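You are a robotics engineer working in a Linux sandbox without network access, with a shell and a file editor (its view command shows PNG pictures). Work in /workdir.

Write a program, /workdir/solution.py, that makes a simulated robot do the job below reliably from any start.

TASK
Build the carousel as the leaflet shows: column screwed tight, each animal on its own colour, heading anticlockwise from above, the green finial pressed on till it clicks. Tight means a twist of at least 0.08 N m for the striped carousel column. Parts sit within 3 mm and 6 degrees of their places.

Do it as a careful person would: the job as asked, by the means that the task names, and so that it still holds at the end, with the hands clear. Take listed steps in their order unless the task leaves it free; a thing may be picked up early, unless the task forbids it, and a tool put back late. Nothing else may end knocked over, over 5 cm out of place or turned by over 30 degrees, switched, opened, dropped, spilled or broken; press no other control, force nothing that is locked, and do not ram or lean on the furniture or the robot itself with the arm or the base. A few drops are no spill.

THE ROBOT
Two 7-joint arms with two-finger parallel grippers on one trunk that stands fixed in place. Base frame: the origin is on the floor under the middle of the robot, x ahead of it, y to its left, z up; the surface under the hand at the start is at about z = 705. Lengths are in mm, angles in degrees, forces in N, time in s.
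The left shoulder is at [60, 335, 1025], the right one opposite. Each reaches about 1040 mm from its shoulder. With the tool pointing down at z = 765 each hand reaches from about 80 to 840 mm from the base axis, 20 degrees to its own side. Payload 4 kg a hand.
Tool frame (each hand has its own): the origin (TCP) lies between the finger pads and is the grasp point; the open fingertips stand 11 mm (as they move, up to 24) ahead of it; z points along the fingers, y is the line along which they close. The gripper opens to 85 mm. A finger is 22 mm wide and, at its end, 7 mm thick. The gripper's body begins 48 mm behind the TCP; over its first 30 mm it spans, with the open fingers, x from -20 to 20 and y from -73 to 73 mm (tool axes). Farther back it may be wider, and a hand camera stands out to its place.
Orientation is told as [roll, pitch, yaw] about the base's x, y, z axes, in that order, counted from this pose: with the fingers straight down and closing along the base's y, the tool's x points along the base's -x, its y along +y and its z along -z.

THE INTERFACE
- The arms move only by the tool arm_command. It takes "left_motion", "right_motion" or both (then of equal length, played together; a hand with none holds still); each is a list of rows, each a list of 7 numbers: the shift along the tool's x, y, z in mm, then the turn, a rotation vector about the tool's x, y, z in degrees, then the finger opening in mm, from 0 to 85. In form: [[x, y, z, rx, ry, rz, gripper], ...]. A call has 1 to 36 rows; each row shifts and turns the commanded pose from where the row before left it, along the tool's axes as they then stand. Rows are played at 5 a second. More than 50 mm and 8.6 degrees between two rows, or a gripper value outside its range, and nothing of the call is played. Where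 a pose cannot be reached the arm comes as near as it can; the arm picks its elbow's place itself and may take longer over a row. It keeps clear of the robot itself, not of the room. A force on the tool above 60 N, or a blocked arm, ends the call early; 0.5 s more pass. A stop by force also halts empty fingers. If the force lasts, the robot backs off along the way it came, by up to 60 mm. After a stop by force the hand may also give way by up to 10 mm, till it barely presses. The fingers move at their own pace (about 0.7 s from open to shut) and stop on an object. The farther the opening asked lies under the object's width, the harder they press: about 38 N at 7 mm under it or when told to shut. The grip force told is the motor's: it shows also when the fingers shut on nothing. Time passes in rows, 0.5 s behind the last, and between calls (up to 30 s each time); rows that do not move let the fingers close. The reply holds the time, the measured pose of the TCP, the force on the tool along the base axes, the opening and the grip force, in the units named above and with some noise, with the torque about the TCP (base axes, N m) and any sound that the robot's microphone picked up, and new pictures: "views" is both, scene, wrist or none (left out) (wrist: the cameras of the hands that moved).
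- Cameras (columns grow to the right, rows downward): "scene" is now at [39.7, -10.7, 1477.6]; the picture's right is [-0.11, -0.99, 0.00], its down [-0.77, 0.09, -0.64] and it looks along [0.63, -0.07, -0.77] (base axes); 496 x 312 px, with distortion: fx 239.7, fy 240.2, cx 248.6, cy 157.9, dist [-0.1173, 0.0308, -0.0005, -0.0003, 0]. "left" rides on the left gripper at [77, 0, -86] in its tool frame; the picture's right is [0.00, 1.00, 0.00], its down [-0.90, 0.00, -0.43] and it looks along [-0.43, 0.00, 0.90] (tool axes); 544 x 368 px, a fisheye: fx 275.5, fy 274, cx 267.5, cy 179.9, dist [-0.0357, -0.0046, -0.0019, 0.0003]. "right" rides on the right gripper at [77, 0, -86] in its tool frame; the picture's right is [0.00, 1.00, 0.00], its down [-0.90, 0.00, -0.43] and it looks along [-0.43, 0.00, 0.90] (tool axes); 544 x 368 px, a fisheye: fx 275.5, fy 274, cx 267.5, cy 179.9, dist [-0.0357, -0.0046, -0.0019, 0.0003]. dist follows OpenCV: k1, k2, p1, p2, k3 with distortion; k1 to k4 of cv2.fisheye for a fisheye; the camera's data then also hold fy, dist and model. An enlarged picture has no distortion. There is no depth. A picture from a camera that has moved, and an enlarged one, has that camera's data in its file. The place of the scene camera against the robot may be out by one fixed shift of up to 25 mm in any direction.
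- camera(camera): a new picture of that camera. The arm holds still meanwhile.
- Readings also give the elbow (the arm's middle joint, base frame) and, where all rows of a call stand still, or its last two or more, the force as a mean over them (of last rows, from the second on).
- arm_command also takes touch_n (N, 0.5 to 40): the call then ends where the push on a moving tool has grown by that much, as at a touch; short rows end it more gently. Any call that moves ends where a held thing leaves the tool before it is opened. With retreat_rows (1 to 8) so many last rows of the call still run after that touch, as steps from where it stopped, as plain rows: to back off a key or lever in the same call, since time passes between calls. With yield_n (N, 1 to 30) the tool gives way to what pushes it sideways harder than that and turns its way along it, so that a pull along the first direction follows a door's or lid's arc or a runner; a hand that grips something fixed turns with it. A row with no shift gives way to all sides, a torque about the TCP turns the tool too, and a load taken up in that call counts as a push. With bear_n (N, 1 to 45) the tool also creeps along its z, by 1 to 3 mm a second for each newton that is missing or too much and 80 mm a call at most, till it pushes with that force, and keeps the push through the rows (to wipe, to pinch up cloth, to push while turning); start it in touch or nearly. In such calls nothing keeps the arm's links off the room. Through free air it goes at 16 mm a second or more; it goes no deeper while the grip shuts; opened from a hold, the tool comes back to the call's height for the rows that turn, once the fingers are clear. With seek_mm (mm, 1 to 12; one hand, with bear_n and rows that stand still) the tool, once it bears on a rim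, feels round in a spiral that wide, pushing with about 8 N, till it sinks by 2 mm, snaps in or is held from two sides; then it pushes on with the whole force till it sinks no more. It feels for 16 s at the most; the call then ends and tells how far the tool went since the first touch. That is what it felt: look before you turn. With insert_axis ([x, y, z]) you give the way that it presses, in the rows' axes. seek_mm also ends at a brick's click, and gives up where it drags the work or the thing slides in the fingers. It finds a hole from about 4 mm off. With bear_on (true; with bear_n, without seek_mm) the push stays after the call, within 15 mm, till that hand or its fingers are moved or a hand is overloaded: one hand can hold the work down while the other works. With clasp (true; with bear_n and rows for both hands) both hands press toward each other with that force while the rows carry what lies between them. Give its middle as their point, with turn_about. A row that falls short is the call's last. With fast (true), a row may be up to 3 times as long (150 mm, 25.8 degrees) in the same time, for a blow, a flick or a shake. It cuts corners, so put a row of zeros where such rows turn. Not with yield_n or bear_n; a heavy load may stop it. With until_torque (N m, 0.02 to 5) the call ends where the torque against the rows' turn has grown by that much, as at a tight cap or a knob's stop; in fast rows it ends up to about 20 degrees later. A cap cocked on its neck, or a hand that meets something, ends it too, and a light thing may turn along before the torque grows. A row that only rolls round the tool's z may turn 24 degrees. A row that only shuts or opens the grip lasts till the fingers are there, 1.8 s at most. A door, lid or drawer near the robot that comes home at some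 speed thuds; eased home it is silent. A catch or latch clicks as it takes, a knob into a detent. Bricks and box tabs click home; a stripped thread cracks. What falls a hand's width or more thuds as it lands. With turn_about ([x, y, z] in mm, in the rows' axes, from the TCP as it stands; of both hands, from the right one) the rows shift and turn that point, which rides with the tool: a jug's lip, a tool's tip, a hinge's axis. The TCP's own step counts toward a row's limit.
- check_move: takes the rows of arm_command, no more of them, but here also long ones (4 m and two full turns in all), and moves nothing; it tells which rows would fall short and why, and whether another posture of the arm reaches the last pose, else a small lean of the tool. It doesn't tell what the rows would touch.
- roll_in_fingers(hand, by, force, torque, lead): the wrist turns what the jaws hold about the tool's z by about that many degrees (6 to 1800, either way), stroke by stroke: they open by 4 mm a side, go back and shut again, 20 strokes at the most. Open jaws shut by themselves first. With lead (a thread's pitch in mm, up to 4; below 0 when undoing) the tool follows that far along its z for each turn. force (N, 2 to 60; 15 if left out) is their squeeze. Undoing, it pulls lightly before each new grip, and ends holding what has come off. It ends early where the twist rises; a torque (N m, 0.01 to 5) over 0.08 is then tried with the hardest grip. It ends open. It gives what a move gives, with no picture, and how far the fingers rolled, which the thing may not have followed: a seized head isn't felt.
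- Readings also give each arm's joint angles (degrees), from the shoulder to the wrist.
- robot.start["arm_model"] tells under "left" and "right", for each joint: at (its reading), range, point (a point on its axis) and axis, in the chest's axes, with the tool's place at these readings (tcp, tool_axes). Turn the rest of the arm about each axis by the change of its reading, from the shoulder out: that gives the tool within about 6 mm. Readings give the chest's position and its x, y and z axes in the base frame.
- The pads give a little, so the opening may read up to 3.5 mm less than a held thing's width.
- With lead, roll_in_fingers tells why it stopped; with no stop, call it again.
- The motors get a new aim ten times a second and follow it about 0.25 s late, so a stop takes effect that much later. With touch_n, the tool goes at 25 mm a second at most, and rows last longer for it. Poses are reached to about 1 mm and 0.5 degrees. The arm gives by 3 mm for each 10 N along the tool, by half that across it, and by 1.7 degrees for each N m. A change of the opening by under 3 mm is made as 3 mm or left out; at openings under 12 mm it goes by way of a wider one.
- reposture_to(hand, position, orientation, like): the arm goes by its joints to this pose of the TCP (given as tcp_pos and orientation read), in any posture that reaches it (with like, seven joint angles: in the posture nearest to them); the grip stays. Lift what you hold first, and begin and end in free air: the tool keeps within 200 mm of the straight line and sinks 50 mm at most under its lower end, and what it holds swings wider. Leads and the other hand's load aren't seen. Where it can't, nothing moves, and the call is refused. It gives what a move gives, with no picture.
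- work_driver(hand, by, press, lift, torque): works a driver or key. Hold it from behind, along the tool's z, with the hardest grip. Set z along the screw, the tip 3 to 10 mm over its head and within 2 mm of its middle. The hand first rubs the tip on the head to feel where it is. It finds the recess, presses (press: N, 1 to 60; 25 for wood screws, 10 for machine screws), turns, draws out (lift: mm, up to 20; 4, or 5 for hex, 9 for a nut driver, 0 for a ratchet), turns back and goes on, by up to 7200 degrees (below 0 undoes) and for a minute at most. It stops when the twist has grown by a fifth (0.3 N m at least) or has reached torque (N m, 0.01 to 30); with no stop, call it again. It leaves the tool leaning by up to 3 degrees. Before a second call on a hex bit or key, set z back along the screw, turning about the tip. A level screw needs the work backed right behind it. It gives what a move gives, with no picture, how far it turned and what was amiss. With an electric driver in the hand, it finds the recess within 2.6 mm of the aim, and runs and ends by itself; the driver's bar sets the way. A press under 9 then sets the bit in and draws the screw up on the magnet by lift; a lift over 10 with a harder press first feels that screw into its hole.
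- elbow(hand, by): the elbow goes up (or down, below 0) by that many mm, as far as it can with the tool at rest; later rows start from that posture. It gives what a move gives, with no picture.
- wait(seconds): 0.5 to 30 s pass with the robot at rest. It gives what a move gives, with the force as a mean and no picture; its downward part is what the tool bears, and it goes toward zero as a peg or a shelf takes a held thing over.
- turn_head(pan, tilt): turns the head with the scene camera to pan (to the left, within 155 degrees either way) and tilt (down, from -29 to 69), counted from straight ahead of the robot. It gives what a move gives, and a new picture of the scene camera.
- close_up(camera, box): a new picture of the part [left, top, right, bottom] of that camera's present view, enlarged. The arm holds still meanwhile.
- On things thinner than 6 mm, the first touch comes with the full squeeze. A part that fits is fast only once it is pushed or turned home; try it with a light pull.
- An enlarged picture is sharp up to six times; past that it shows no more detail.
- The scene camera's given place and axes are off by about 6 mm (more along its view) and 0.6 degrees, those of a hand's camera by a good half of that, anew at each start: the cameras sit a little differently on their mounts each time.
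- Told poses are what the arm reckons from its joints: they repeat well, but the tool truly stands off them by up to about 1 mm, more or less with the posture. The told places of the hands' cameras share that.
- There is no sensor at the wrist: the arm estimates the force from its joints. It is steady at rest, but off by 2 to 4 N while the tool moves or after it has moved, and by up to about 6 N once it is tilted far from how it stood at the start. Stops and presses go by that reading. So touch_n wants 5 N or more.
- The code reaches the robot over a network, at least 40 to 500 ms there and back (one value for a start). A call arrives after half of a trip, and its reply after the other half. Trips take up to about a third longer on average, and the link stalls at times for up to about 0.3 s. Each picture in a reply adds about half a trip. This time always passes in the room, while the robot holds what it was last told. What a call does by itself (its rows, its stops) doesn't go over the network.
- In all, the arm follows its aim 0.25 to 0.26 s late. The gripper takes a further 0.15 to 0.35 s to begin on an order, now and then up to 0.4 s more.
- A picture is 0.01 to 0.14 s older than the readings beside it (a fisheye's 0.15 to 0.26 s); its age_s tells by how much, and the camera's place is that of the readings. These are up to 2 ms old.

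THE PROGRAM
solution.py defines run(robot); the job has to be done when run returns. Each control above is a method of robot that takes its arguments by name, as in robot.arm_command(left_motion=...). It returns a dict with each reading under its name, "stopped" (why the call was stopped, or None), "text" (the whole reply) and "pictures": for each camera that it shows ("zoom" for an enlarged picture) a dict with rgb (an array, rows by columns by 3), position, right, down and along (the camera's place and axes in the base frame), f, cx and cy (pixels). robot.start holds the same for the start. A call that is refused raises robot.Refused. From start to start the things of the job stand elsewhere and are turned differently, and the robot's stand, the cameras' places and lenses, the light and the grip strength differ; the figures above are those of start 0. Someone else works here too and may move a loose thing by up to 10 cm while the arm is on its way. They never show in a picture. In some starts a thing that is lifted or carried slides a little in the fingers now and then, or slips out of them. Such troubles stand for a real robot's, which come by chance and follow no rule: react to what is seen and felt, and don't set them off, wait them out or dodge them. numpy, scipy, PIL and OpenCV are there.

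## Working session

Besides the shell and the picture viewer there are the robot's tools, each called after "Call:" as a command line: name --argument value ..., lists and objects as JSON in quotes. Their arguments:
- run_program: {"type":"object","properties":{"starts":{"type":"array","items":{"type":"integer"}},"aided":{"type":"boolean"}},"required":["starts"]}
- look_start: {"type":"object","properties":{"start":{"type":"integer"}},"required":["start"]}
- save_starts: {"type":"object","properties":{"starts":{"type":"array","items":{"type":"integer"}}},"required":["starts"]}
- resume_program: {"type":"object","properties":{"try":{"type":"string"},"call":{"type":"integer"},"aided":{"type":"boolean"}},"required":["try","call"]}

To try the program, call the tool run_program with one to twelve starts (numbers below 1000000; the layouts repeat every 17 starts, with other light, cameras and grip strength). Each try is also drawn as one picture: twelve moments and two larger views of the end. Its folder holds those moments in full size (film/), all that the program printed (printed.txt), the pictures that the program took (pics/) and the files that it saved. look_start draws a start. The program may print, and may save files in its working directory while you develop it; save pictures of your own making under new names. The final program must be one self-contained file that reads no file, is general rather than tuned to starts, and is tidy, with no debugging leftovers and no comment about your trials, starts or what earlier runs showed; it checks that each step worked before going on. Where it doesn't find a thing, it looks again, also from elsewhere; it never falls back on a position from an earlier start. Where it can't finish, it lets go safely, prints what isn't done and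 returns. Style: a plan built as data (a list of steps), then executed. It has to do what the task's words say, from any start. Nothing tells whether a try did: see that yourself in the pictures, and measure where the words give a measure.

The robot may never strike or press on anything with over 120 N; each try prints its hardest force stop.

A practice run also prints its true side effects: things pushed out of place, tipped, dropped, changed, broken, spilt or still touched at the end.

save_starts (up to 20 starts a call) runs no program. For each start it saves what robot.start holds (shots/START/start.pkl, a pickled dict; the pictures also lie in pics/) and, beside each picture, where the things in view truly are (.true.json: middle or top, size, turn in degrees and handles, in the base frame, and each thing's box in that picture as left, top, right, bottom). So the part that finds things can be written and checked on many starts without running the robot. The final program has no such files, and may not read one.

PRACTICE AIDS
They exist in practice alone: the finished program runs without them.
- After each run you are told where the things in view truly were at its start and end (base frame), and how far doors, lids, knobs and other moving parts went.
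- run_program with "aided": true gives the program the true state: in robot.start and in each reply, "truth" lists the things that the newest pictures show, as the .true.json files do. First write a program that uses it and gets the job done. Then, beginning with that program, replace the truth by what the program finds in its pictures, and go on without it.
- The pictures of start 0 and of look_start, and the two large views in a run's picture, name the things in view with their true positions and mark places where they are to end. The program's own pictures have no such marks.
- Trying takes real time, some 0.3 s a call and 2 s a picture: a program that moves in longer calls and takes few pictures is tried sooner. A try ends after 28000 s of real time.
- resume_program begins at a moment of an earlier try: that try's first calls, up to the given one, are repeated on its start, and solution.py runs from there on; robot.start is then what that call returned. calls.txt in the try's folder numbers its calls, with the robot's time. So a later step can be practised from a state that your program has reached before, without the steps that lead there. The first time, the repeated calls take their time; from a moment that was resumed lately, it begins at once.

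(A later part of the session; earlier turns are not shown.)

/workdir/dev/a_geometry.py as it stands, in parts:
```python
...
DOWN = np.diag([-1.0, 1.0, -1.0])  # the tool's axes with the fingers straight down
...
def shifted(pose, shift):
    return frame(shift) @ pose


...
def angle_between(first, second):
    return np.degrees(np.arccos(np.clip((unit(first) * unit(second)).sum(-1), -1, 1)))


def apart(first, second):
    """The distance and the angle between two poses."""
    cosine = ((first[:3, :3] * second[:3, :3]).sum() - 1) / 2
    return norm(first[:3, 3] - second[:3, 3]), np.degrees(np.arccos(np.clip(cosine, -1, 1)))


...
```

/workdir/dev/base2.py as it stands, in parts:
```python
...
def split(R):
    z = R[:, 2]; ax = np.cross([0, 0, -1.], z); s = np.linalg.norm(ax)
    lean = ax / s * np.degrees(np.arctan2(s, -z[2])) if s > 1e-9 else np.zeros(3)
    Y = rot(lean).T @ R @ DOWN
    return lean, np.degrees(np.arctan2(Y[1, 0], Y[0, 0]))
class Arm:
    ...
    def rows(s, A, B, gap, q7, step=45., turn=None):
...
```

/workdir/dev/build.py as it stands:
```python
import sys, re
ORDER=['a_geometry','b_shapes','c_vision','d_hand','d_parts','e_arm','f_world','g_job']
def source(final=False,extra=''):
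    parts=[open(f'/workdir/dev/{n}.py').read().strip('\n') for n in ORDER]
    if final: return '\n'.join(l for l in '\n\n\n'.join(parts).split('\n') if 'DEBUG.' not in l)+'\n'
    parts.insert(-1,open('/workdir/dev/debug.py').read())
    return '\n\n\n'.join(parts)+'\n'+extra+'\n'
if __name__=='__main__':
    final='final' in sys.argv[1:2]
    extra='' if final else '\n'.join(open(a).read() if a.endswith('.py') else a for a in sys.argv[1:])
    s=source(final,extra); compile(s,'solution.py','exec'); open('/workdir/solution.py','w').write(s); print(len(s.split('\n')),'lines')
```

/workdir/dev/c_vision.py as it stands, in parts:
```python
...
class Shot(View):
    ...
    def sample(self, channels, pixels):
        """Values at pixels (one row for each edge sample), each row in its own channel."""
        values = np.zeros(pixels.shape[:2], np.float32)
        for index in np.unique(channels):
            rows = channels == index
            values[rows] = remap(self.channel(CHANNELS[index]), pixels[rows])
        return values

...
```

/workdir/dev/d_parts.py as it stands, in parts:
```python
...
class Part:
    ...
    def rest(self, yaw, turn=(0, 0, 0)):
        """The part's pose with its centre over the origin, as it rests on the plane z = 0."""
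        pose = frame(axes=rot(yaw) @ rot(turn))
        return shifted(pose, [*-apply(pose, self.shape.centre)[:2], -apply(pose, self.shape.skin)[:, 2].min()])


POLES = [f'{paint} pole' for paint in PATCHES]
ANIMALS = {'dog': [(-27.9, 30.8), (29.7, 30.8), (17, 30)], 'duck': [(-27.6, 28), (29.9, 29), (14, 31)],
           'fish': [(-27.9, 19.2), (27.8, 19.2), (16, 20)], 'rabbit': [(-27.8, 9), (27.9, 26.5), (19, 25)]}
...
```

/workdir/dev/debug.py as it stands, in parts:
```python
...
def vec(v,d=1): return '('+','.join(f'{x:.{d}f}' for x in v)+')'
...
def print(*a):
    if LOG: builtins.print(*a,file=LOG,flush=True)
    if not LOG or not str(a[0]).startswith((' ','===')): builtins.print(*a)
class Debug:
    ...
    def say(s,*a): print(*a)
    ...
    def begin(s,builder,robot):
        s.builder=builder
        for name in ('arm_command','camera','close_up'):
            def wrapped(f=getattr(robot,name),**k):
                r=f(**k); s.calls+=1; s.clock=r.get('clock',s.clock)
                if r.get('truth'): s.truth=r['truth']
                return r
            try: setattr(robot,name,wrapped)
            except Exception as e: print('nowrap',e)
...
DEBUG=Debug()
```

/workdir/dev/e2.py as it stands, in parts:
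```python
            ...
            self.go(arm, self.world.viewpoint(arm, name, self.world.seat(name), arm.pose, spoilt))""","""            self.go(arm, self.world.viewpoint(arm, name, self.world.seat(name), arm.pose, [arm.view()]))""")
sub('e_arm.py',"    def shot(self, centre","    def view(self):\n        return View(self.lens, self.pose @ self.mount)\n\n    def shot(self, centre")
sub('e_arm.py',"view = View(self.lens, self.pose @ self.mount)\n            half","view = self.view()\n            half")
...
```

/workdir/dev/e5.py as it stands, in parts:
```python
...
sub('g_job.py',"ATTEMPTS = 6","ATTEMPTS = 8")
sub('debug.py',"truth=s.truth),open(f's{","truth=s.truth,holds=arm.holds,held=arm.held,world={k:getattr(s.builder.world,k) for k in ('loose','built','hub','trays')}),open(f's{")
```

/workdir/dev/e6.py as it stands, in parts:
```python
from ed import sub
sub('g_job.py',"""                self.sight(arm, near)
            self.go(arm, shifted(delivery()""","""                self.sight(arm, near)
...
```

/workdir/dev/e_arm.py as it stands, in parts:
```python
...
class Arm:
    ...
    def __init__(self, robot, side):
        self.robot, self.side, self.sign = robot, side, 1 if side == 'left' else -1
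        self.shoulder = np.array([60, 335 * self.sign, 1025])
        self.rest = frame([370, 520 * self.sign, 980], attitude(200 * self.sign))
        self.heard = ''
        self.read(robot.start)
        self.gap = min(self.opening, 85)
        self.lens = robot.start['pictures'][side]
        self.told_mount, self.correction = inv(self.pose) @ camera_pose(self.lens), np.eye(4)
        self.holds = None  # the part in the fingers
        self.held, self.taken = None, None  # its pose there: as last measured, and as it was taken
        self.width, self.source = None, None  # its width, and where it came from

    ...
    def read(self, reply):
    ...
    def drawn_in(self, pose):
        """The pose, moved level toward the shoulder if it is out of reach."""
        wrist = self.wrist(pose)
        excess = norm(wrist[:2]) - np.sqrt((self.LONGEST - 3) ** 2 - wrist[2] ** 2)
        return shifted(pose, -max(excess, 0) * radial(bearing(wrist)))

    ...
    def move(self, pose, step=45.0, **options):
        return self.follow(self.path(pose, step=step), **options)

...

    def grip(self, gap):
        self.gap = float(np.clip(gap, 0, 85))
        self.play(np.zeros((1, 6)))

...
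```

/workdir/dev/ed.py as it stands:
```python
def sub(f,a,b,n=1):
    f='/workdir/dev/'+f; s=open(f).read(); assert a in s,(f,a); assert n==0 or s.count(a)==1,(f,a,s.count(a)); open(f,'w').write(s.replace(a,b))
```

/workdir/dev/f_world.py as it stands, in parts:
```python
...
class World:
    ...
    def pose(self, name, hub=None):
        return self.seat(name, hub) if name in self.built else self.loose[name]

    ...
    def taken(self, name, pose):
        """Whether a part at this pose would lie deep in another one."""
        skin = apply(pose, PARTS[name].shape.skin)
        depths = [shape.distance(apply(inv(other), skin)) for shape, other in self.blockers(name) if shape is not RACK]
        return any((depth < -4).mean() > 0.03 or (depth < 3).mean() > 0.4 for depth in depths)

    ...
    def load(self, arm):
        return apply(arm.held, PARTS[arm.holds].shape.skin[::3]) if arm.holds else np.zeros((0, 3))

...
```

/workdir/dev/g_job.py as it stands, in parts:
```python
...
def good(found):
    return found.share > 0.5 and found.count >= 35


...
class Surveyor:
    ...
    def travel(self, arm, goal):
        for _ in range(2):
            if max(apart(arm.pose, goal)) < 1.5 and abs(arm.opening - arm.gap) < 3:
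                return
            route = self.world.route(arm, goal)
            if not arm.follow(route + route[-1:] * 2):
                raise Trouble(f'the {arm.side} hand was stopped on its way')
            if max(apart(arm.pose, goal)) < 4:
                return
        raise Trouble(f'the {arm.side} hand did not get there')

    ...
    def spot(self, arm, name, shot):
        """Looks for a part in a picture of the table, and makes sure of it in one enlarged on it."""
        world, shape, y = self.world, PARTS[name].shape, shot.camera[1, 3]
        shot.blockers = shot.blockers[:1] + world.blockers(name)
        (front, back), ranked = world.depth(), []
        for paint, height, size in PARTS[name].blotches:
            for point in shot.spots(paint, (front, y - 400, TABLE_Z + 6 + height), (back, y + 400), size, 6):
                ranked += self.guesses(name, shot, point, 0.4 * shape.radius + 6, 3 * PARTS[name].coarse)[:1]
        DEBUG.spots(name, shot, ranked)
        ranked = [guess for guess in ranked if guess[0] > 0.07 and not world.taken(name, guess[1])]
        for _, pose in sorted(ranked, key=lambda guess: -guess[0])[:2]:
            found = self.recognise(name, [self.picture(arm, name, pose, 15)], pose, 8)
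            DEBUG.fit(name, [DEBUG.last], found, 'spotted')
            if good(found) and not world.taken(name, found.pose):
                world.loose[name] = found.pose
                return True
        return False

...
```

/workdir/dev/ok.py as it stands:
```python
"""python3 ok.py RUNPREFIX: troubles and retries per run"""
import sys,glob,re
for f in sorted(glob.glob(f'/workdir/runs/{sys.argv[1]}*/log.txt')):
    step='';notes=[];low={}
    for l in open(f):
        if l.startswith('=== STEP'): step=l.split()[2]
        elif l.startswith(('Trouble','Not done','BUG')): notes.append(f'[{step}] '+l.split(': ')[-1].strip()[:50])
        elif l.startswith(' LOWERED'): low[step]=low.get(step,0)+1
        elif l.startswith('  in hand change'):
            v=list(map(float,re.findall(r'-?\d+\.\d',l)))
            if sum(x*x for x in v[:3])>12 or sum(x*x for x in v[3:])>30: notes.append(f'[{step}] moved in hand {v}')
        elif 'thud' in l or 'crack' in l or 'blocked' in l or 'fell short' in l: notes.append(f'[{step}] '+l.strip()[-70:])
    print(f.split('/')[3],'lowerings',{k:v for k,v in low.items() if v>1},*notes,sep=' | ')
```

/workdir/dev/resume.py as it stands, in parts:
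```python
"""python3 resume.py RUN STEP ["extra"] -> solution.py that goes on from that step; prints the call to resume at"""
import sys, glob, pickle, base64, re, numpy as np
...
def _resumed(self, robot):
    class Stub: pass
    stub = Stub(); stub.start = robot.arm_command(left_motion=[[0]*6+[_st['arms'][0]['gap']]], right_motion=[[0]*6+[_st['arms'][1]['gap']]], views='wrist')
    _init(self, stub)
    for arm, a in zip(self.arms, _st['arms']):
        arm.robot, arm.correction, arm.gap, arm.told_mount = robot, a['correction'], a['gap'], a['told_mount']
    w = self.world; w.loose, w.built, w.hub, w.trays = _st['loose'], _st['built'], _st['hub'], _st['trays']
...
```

View /workdir/runs/026_start16/film.png

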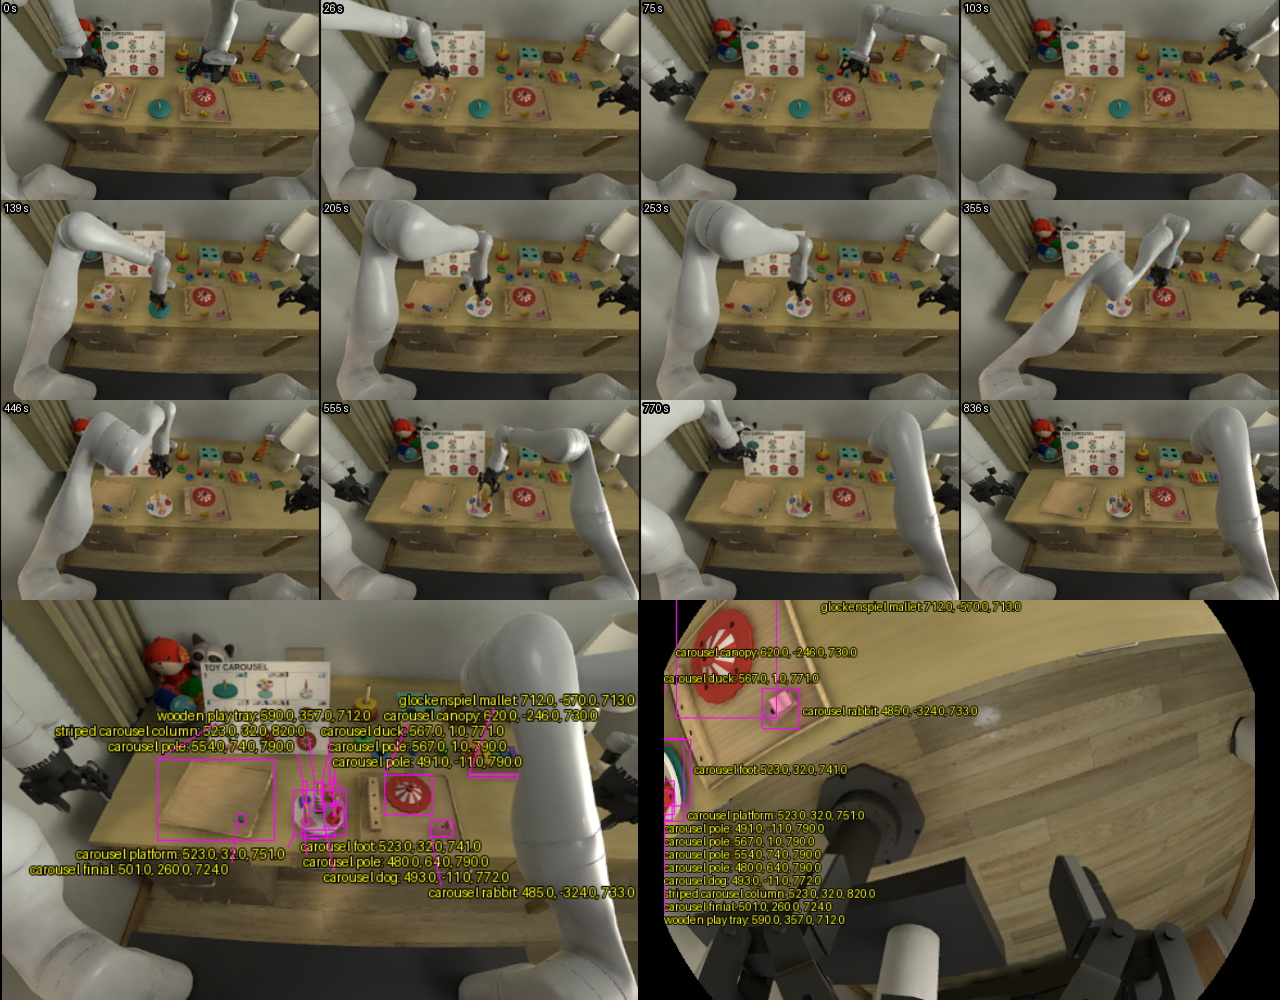

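```bash
cd /workdir/dev; python3 - <<'E'
import re,glob
for f in sorted(glob.glob('../runs/02[0-6]*/log.txt')):
    last={};step=''
    for l in open(f):
        if l.startswith('=== STEP'): step=l.split()[2]
        m=re.match(r'   #(\d+) t\d+ (\w) \d+ (\(.*?\) y\S+ l\d+).* q(-?\d+),(-?\d+)',l)
        if m:
            s=m.group(2); q=int(m.group(4))
            if s in last and (q<0)!=(last[s][0]<0): print(f.split('/')[2],step,s,last[s][1],'->',m.group(3),q,m.group(5))
            last[s]=(q,m.group(3)+f' {q} {m.group(5)}')
E
grep -h "out of reach" ../runs/02[0-5]*/log.txt | cut -c1-210 | head; python3 - <<'E'
import re,glob,collections
by=collections.defaultdict(list)
for f in sorted(glob.glob('/workdir/runs/02[0-5]*/log.txt')):
    for l in open(f):
        m=re.match(r' FIT (.+?) (spotted|measured) .*\) (\S+) (\d+)\s+T d\((.*?),(.*?),',l)
        if m and abs(float(m[5]))<9 and abs(float(m[6]))<9 and float(m[3])>.5: by[m[1].split()[-1]].append(int(m[4]))
print({k:sorted(v)[:3] for k,v in by.items()})
E
head -c 1500 ../runs/025_start15/log.txt | head -8; python3 -c "
import pickle;s=pickle.load(open('/workdir/shots/0/start.pkl','rb'));print([ (j['range']) for j in s['arm_model']['left']['joints']] if 'joints' in s['arm_model']['left'] else s['arm_model']['left'])" | cut -c1-600
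```

```text
020_start1 11 l (581.3,302.5,835.3) y-180 l0 52 -2 -> (563.2,304.1,780.5) y-175 l37 -28 -12
020_start1 11 l (563.0,303.8,781.9) y-175 l37 -28 -12 -> (514.8,-107.1,887.0) y-164 l37 50 -47
020_start2 7 r (433.7,-153.6,882.8) y-180 l30 16 -107 -> (509.7,-253.2,874.7) y-120 l45 -15 -79
020_start3 11 l (544.2,450.2,837.4) y180 l0 52 35 -> (529.9,447.4,780.5) y-167 l30 -24 47
020_start3 11 l (531.9,447.4,782.4) y-167 l30 -23 46 -> (642.9,40.3,913.9) y-150 l0 87 -41
020_start3 13 l (557.2,336.8,836.0) y180 l0 54 27 -> (543.9,335.7,774.4) y174 l30 -27 64
020_start3 13 l (544.2,335.2,772.0) y174 l30 -27 64 -> (677.3,245.8,879.4) y89 l30 71 105
020_start4 11 l (368.7,518.7,981.5) y-160 l0 63 23 -> (561.6,235.2,812.1) y-178 l37 -24 19
020_start4 11 l (651.5,235.3,781.9) y-177 l37 -16 21 -> (578.6,-160.3,888.5) y-176 l37 51 -32
020_start4 14 r (658.8,-163.9,924.0) y-165 l6 66 -5 -> (587.5,-515.4,818.6) y-161 l48 -37 21
020_start4 14 r (643.1,-523.7,780.8) y-161 l48 -34 20 -> (676.4,-282.9,894.4) y-74 l48 69 93
022_start2 11 l (524.6,272.4,833.8) y-180 l0 48 14 -> (506.6,273.4,780.3) y-180 l30 -25 22
022_start2 11 l (505.7,273.0,783.1) y-179 l30 -26 21 -> (519.4,-123.0,910.9) y-150 l0 86 -56
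022_start5 11 l (586.4,306.7,839.5) y180 l0 52 2 -> (567.7,308.2,780.1) y-177 l37 -29 -2
022_start5 11 l (568.0,308.5,782.6) y-177 l37 -28 -2 -> (579.4,-36.8,896.6) y180 l15 55 -23
022_start5 13 l (576.0,186.0,836.9) y150 l0 57 37 -> (559.9,196.0,775.1) y162 l37 -37 52
022_start5 13 l (560.3,196.4,770.6) y163 l37 -38 51 -> (637.6,52.2,889.8) y90 l37 53 92
022_start6 11 l (602.4,338.8,833.9) y-150 l0 54 -28 -> (585.3,324.7,780.7) y-170 l30 -11 -26
022_start6 11 l (584.6,325.3,782.8) y-170 l30 -10 -26 -> (603.0,-167.2,886.8) y-150 l30 82 -82
022_start6 13 l (620.6,28.7,885.0) y150 l0 75 0 -> (476.5,216.2,802.5) y180 l30 -18 -38
022_start6 13 l (592.2,213.4,770.6) y170 l38 -29 -34 -> (640.1,123.2,888.0) y82 l37 71 64
022_start6 14 r (601.6,-395.0,836.3) y180 l0 54 11 -> (573.7,-377.0,793.1) y-169 l34 -14 6
022_start6 14 r (573.7,-390.5,782.0) y-169 l34 -17 6 -> (604.1,75.4,893.6) y150 l15 73 -61
023_start10 11 l (372.8,520.8,979.5) y-160 l0 63 18 -> (538.6,264.0,814.5) y-170 l38 -22 -10
023_start10 11 l (627.4,281.4,782.6) y-171 l37 -16 -10 -> (645.7,-57.3,898.6) y150 l15 57 2
023_start12 14 r (548.0,-522.0,838.3) y180 l0 57 -2 -> (530.1,-498.9,793.4) y170 l34 -20 -57
023_start13 11 l (612.1,81.7,924.9) y150 l0 75 13 -> (551.3,435.1,806.8) y176 l37 -20 36
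023_start13 11 l (642.0,430.9,782.5) y175 l37 -13 35 -> (660.0,19.9,910.5) y-150 l0 87 -53
023_start7 11 l (369.6,519.1,979.9) y-160 l0 62 18 -> (557.1,282.7,813.7) y-176 l37 -24 10
023_start7 11 l (646.8,288.7,781.9) y-176 l37 -17 11 -> (646.5,3.2,895.7) y180 l15 59 -17
025_start15 11 l (601.6,343.9,840.5) y-180 l0 54 4 -> (584.2,343.6,780.4) y-169 l37 -24 -8
025_start15 11 l (584.1,344.0,782.8) y-169 l37 -25 -8 -> (613.5,-59.9,918.4) y-150 l0 90 -56
025_start15 13 l (610.9,230.0,837.0) y180 l0 63 14 -> (592.2,231.7,775.5) y171 l37 -34 50
025_start15 13 l (591.8,231.0,770.7) y171 l37 -35 48 -> (682.4,95.8,892.8) y75 l37 81 103
025_start17 11 l (557.4,330.6,838.7) y-180 l0 49 1 -> (537.7,329.2,780.3) y-172 l30 -17 -11
025_start17 11 l (537.8,328.7,783.5) y-171 l30 -17 -10 -> (626.4,-36.9,917.6) y-120 l0 89 -84
025_start17 13 l (643.5,-7.0,924.2) y120 l0 88 31 -> (540.5,216.0,775.2) y169 l30 -17 9
025_start17 13 l (542.1,216.0,771.6) y169 l30 -18 9 -> (581.6,97.0,891.1) y73 l30 63 82
025_start17 14 r (567.9,-425.4,842.3) y180 l0 51 6 -> (537.7,-405.3,792.8) y-165 l34 -23 4
025_start17 14 r (540.6,-419.6,781.8) y-165 l34 -26 4 -> (585.4,92.9,900.4) y180 l15 60 -41
025_start18 11 l (582.8,303.8,846.5) y-180 l0 53 -1 -> (563.1,302.9,781.2) y-175 l37 -28 -8
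025_start18 11 l (563.6,304.7,782.5) y-175 l37 -28 -8 -> (580.8,-186.6,889.8) y-165 l37 63 -58
025_start20 11 l (546.2,448.4,838.4) y180 l0 54 39 -> (529.9,448.6,780.3) y-167 l30 -27 55
025_start20 11 l (531.1,448.5,783.1) y-167 l30 -26 56 -> (642.5,-79.7,888.8) y-148 l30 74 -58
025_start21 11 l (368.7,519.6,980.0) y-160 l0 63 22 -> (562.8,232.5,812.9) y-177 l37 -24 15
025_start21 11 l (651.9,236.7,781.9) y-178 l37 -17 20 -> (653.7,-36.3,886.8) y167 l38 20 9
025_start21 14 r (660.4,-234.4,916.5) y-135 l12 58 27 -> (584.4,-517.7,818.5) y-161 l47 -34 34
025_start21 14 r (644.4,-523.9,780.5) y-161 l48 -32 34 -> (710.1,-285.3,892.7) y-80 l48 64 93
026_start16 13 r (673.9,-275.2,1029.0) y120 l22 77 -70 -> (676.7,-638.1,790.6) y-180 l60 -43 -9
{'platform': [441, 445, 455], 'ring': [166, 169, 171], 'column': [91, 98, 102], 'dog': [133, 138, 139], 'fish': [103, 107, 107], 'finial': [120, 120, 121], 'foot': [120, 123, 166], 'canopy': [273, 302, 309], 'duck': [134, 148, 153], 'rabbit': [124, 128, 144], 'pole': [182, 184, 184]}
=== STEP 0 the left tray surveyed call 0 t 0 cpu 2
   #1 t7 r 31 (369.8,-520.0,979.1) y160 l0 F(0,0,1) M-0.04 o85.1 q62,12
   #2 t13 l 29 (567.7,289.8,1024.6) y180 l22 F(1,-1,-2) M0.09 o85.1 q46,-4
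 FIT tray  [1] (678.4,265.3,704.9) y2.6 t(-0.0,0.0) 0.63 118  T d(-1.6,0.3,-0.1) y-87 t0
 SPOTS platform 2 (704,313) 0.59
 FIT platform spotted [3] (705.8,315.9,712.2) y-22.4 t(0.0,-0.0) 0.95 581  T d(-2.2,-1.2,1.2) y-67 t0
   #6 t19 l 16 (710.9,329.1,895.2) y-110 l10 F(1,-1,-0) M0.11 o85.1 q72,-66
   #8 t23 l 15 (667.1,456.1,890.7) y180 l10 F(1,0,0) M0.01 o85.1 q54,17
{'at': [-3.14, 20.84, -42.0, 86.47, 14.06, 78.11, 140.13], 'range': [[-175.0, 175.0], [-126.0, 126.0], [-175.0, 175.0], [2.0, 145.0], [-175.0, 175.0], [-117.0, 117.0], [-175.0, 175.0]], 'point': [[60.0, 330.0, -128.4], [59.7, 335.4, 0.0], [134.1, 345.8, 196.6], [205.1, 345.0, 394.7], [357.9, 209.2, 353.3], [437.3, 142.6, 331.4], [437.1, 142.5, 164.0]], 'axis': [[0.0, 0.0, -1.0], [-0.0548, 0.9985, 0.0], [0.3553, 0.0195, 0.9346], [0.5837, 0.7763, -0.2381], [0.7507, -0.6277, -0.2063], [0.6414, 0.7672, -0.0003], [-0.0004, 0.0, -1.0]], 'slides': [False, False, False, False, False, False, False], 't
```

```bash
cd /workdir/dev; cat a_geometry.py | sed -n 1,98p | grep -n "DOWN\|^def \|^import\|^from"; python3 - <<'E'
from ed import sub
sub('g_job.py',"found.share > 0.5 and","found.share > 0.55 and")
sub('g_job.py',"""            if good(found) and not world.taken(name, found.pose):
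                world.loose[name] = found.pose
                return True""","""            if good(found) and found.count > 70 and found.pose[0, 3] < back + 10 and not world.taken(name, found.pose):
                world.loose[name] = found.pose
                return True""")
sub('g_job.py',"""        for _ in range(2):
            if max(apart(arm.pose, goal)) < 1.5 and abs(arm.opening - arm.gap) < 3:
                return
            route""","""        for attempt in range(3):
            if max(apart(arm.pose, goal)) < 1.5 and abs(arm.opening - arm.gap) < 3:
                return
            if attempt == 2 or arm.overturned():
                arm.unwind()
            route""")
sub('e_arm.py',"""        self.gap = min(self.opening, 85)
""","""        self.gap, self.posture = min(self.opening, 85), [*map(float, self.joints[:6]), 0]
""")
sub('e_arm.py','''    def grip(self, gap):''','''    def overturned(self):
        """Whether the wrist has gone over to its other side, where its joints soon come to their ends."""
        return self.joints[5] < -20 and angle_between(self.pose[:3, 2], -Z) < 25

    def unwind(self):
        """Rises, and goes by the joints to the rest pose in the posture of the start."""
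        self.move(self.drawn_in(shifted(self.pose, max(1020 - self.pose[2, 3], 0) * Z)))
        angles = Rotation.from_matrix(self.rest[:3, :3] @ DOWN.T).as_euler('xyz', degrees=True)
        self.read(self.robot.reposture_to(hand=self.side, position=(self.rest[:3, 3] + 40 * Z).tolist(),
                                          orientation=angles.tolist(), like=self.posture))
        DEBUG.say(' UNWOUND', self.joints)

    def grip(self, gap):''')
sub('debug.py',"for name in ('arm_command','camera','close_up'):","for name in ('arm_command','camera','close_up','reposture_to'):")
sub('resume.py',"        arm.robot, arm.correction","        arm.posture=[-3,21,-42,86,14,78,0] if arm.side=='left' else [-20,29,-50,90,23,73,0]\n        arm.robot, arm.correction")
E
python3 resume.py 025_start16 13
```

```text
7:from collections import namedtuple
8:from functools import lru_cache
9:from itertools import product
11:import cv2
12:import numpy as np
13:from scipy.spatial.transform import Rotation
18:DOWN = np.diag([-1.0, 1.0, -1.0])  # the tool's axes with the fingers straight down
22:def rot(vector):
26:def rotvec(matrix):
30:def frame(position=(0, 0, 0), axes=np.eye(3)):
36:def apply(pose, points):
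40:def shifted(pose, shift):
44:def turned(pose, vector, pivot):
48:def unit(vectors):
52:def wrap(angle, period=360):
56:def bearing(vector):
60:def radial(angle):
65:def swing(start, end):
71:def tilt(pose):
75:def heading(pose):
80:def upright(position, yaw=0.0):
84:def angle_between(first, second):
88:def apart(first, second):
94:def attitude(yaw, pitch=0.0):
96:    return rot(yaw * Z) @ rot(pitch * Y) @ DOWN
/workdir/runs/025_start16 call 372
```

Call:
resume_program --try "025_start16" --call 372 --aided true

```text
start 16: the program ran to its end; ended at 830 s after 159 calls; force stops 0; side effects: none; picture: runs/027_start16/film.png
truly, at the start (base frame, mm): carousel foot middle [521.0, 33.0, 741.0], turned 94.0 degrees; wooden spacer ring middle [655.0, 247.0, 717.0], turned -98.0 degrees; carousel platform middle [627.0, 402.0, 725.0], turned -78.0 degrees; carousel pole middle [497.0, -134.0, 761.0], turned -90.0 degrees; carousel pole middle [547.0, -134.0, 761.0], turned -90.0 degrees; carousel pole middle [597.0, -134.0, 761.0], turned -90.0 degrees; carousel pole middle [647.0, -134.0, 761.0], turned -90.0 degrees; carousel dog middle [515.0, 452.0, 732.0], turned -90.0 degrees; carousel duck middle [484.0, -223.0, 731.0], turned 85.0 degrees; carousel fish middle [502.0, 339.0, 729.0], turned -110.0 degrees; carousel rabbit middle [485.0, -324.0, 733.0], turned -80.0 degrees; carousel canopy middle [620.0, -246.0, 730.0], turned -104.0 degrees; striped carousel column middle [576.0, 258.0, 765.0], turned -98.0 degrees; carousel finial middle [501.0, 260.0, 724.0], turned -98.0 degrees; wooden play tray middle [590.0, 357.0, 712.0], turned -98.0 degrees; wooden play tray middle [572.0, -239.0, 718.0], turned -90.0 degrees
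truly, at the end (base frame, mm): carousel foot middle [523.0, 32.0, 741.0], turned 93.0 degrees; carousel platform middle [523.0, 31.0, 751.0], turned -171.0 degrees; carousel pole middle [493.0, -12.0, 790.0], turned -126.0 degrees; carousel pole middle [566.0, 1.0, 790.0], turned -93.0 degrees; carousel pole middle [554.0, 74.0, 790.0], turned -70.0 degrees; carousel pole middle [480.0, 63.0, 790.0], turned -115.0 degrees; carousel dog middle [494.0, -12.0, 772.0], turned -35.0 degrees; carousel duck middle [567.0, 1.0, 771.0], turned 53.0 degrees; carousel fish middle [555.0, 74.0, 769.0], turned 144.0 degrees; carousel rabbit middle [481.0, 63.0, 773.0], turned -126.0 degrees; carousel canopy middle [523.0, 31.0, 847.0], turned -81.0 degrees; striped carousel column middle [523.0, 32.0, 820.0], turned -110.0 degrees; carousel finial middle [523.0, 32.0, 880.0], turned -44.0 degrees; wooden play tray middle [590.0, 357.0, 712.0], turned -98.0 degrees; glockenspiel mallet middle [712.0, -570.0, 713.0], turned -90.0 degrees; wooden play tray middle [572.0, -239.0, 718.0], turned -90.0 degrees
truly, parts that move: top grey drawer slides from 0 (shut) to 296 (open) mm: 0 at the start, 0 to 0 on the way, 0 at the end; left birch drawer slides from 0 (shut) to 304 (open) mm: 0 at the start, 0 to 0 on the way, 0 at the end; middle birch drawer slides from 0 (shut) to 304 (open) mm: 0 at the start, 0 to 0 on the way, 0 at the end
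Trouble with the fish on its colour: the fish can not be brought to its place in this grip
Trouble with the fish on its colour: the fish can not be brought to its place in this grip
The carousel is built.
```

```bash
cd /workdir/dev; grep -v "^ SPOTS" ../runs/027_start16/log.txt | cut -c1-165 | sed -n 10,48p
```

```text
   #380 t576 l 1 (499.6,340.8,737.7) y160 l25 F(-0,-2,2) M0.13 o55.9 q32,147
   #381 t577 l 3 (499.3,340.0,772.7) y160 l25 F(-1,-1,-1) M0.03 o55.9 q26,140
   #382 t582 l 21 (646.5,40.2,898.2) y54 l25 F(-0,-0,0) M0.04 o55.6 q94,114
 FIT platform seated [3] (523.2,31.6,737.2) y-126.5 t(0.0,-0.0) 0.97 344  T d(0.2,-0.4,0.2) y-172 t0
 FIT blue pole seated [4] (554.6,74.3,740.0) y-126.5 t(0.2,0.2) 0.94 230  T d(0.8,0.1,0.0) y-70 t0
 FIT fish held [5] (645.5,38.3,881.4) y144.0 t(-5.0,3.8) 0.88 143  T d(0.7,-0.2,0.2) y144 t6
  in hand change (0.7,0.4,9.5) (-5.0,3.8,0.4)
Trouble with the fish on its colour: the fish can not be brought to its place in this grip
Trouble with the fish on its colour: the fish can not be brought to its place in this grip
   #386 t586 l 13 (582.2,298.2,757.9) y90 l19 F(-0,-1,0) M0.09 o55.6 q51,129
 FIT fish held [6] (582.6,297.7,741.1) y179.9 t(0.5,-0.0) 0.94 154  T d(0.6,-0.4,-0.0) y180 t0
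  in hand change (0.0,-0.3,0.1) (0.2,-0.0,0.0)
   #388 t589 l 5 (582.6,297.5,733.5) y90 l19 F(-2,-1,1) M0.18 o55.6 q49,130 touch_n=7 stopped in row 5 (left hand): the force on the tool changed by as much as was a
   #389 t590 l 1 (582.6,297.5,733.4) y90 l19 F(-1,-1,0) M0.17 o65.9 q49,130
   #390 t591 l 2 (582.1,297.2,780.2) y90 l19 F(0,-1,0) M0.04 o65.9 q53,127
 MOVE fish left cost 78 width 56+13 y-90 l25 y-126 l25 turn 0 cpu 6
   #391 t598 l 31 (588.2,294.1,881.4) y-90 l25 F(-0,-2,1) M0.03 o65.9 q84,-43
 FIT fish measured [7] (582.3,296.8,711.3) y178.6 t(0.0,-0.0) 0.97 195  T d(0.4,-0.3,0.2) y179 t0
 MOVE fish left cost 88 width 56+13 y-91 l25 y-126 l25 turn 0 cpu 8
   #393 t602 l 9 (582.0,300.1,774.4) y-91 l25 F(-1,-1,1) M0.07 o69.1 q76,-33
 FIT fish hover [8] (582.2,296.4,711.5) y178.4 t(0.0,-0.0) 0.92 194  T d(0.2,-0.6,0.4) y179 t0
   #395 t605 l 6 (583.2,298.9,737.3) y-92 l25 F(-0,-1,-0) M0.21 o69.1 q73,-30 touch_n=9
   #396 t607 l 1 (583.3,298.7,737.6) y-92 l25 F(-1,-1,-0) M0.04 o55.9 q73,-30
   #397 t608 l 3 (582.8,299.6,773.1) y-92 l25 F(-1,-2,1) M0.0 o55.9 q76,-32
   #398 t611 l 14 (556.5,75.9,888.2) y-127 l26 F(-0,-1,0) M0.0 o55.9 q90,-41
 FIT platform seated [9] (523.0,31.4,736.9) y-126.4 t(0.0,-0.0) 0.92 369  T d(0.0,-0.6,-0.1) y-172 t0
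 FIT blue pole seated [10] (554.6,73.9,740.0) y-126.4 t(-2.1,1.4) 0.96 239  T d(1.8,1.7,-0.0) y-70 t0
 FIT fish held [11] (554.9,73.9,861.8) y143.7 t(-0.6,0.3) 0.84 140  T d(0.1,-1.0,-0.3) y144 t1
  in hand change (-0.1,0.2,-0.3) (-0.0,-0.1,0.1)
   #402 t615 l 13 (559.0,78.8,865.2) y-127 l25 F(-1,-1,2) M0.17 o55.9 q87,-39 touch_n=7 stopped in row 4 (left hand): the force on the tool changed by as much as was
 LOWERED fish height 87.8 [3.18 3.16]
   #403 t616 l 1 (558.1,79.7,887.3) y-127 l25 F(-1,-2,-1) M0.05 o55.9 q89,-41
   #404 t618 l 7 (556.7,76.2,889.0) y-127 l25 F(-0,-0,-1) M0.0 o55.9 q89,-41
 FIT platform seated [12] (522.9,31.2,737.0) y-126.5 t(0.0,-0.0) 0.93 371  T d(-0.1,-0.9,-0.0) y-172 t0
 FIT blue pole seated [13] (554.5,73.6,740.0) y-126.5 t(0.1,-0.2) 0.94 232  T d(0.3,-0.5,0.0) y-70 t0
 FIT fish held [14] (555.5,74.5,862.5) y143.4 t(0.3,-0.2) 0.86 149  T d(0.4,-0.6,0.4) y144 t0
  in hand change (0.1,-0.1,-0.1) (-0.0,0.0,-0.1)
   #408 t624 l 13 (556.8,75.5,777.0) y-127 l25 F(-2,-1,2) M0.12 o55.9 q79,-34 touch_n=7 stopped in row 13 (left hand): the force on the tool changed by as much as wa
 LOWERED fish height -0.5 [-0.22 -0.22]
```

```bash
cd /workdir/dev; cat > drop.py <<'E'
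import random
NDROP=3; KINDS=None
_play=Arm.play; _plan={}
_begin=DEBUG.begin
def _b(builder,robot):
    _begin(builder,robot)
    rng=random.Random(int(builder.arms[0].lens['f']*1e4)+SEED)
    names=KINDS or ['ring','platform','column',rng.choice(POLES),rng.choice(POLES),*rng.sample(list(ANIMALS),3),'canopy','finial']
    for n in rng.sample(names,min(NDROP,len(names))): _plan[n]=rng.uniform(0.1,0.95)
    print('DROPS',{k:round(v,2) for k,v in _plan.items()})
DEBUG.begin=_b
SEED=0
def play(arm,rows,**o):
    if arm.holds in _plan and len(rows)>6 and not o:
        k=max(1,int(_plan.pop(arm.holds)*min(len(rows),33)))
        r=[[*map(float,x),0.0 if i<k-2 else float(min(arm.width+12,85))] for i,x in enumerate(rows[:k+2])]
        arm.read(arm.robot.arm_command(**{f'{arm.side}_motion':r}))
        print(' DROPPED',arm.holds,vec((arm.pose@arm.held)[:3,3]))
        return _play(arm,np.zeros((1,6)))
    return _play(arm,rows,**o)
Arm.play=play
E
python3 build.py drop.py; sed -i "s/elif l.startswith(' LOWERED')/elif l.startswith((' DROPPED',' UNWOUND')): notes.append(f'[{step}]'+l.rstrip())\n        elif l.startswith(' LOWERED')/" ok.py
```

```text
1747 lines
```

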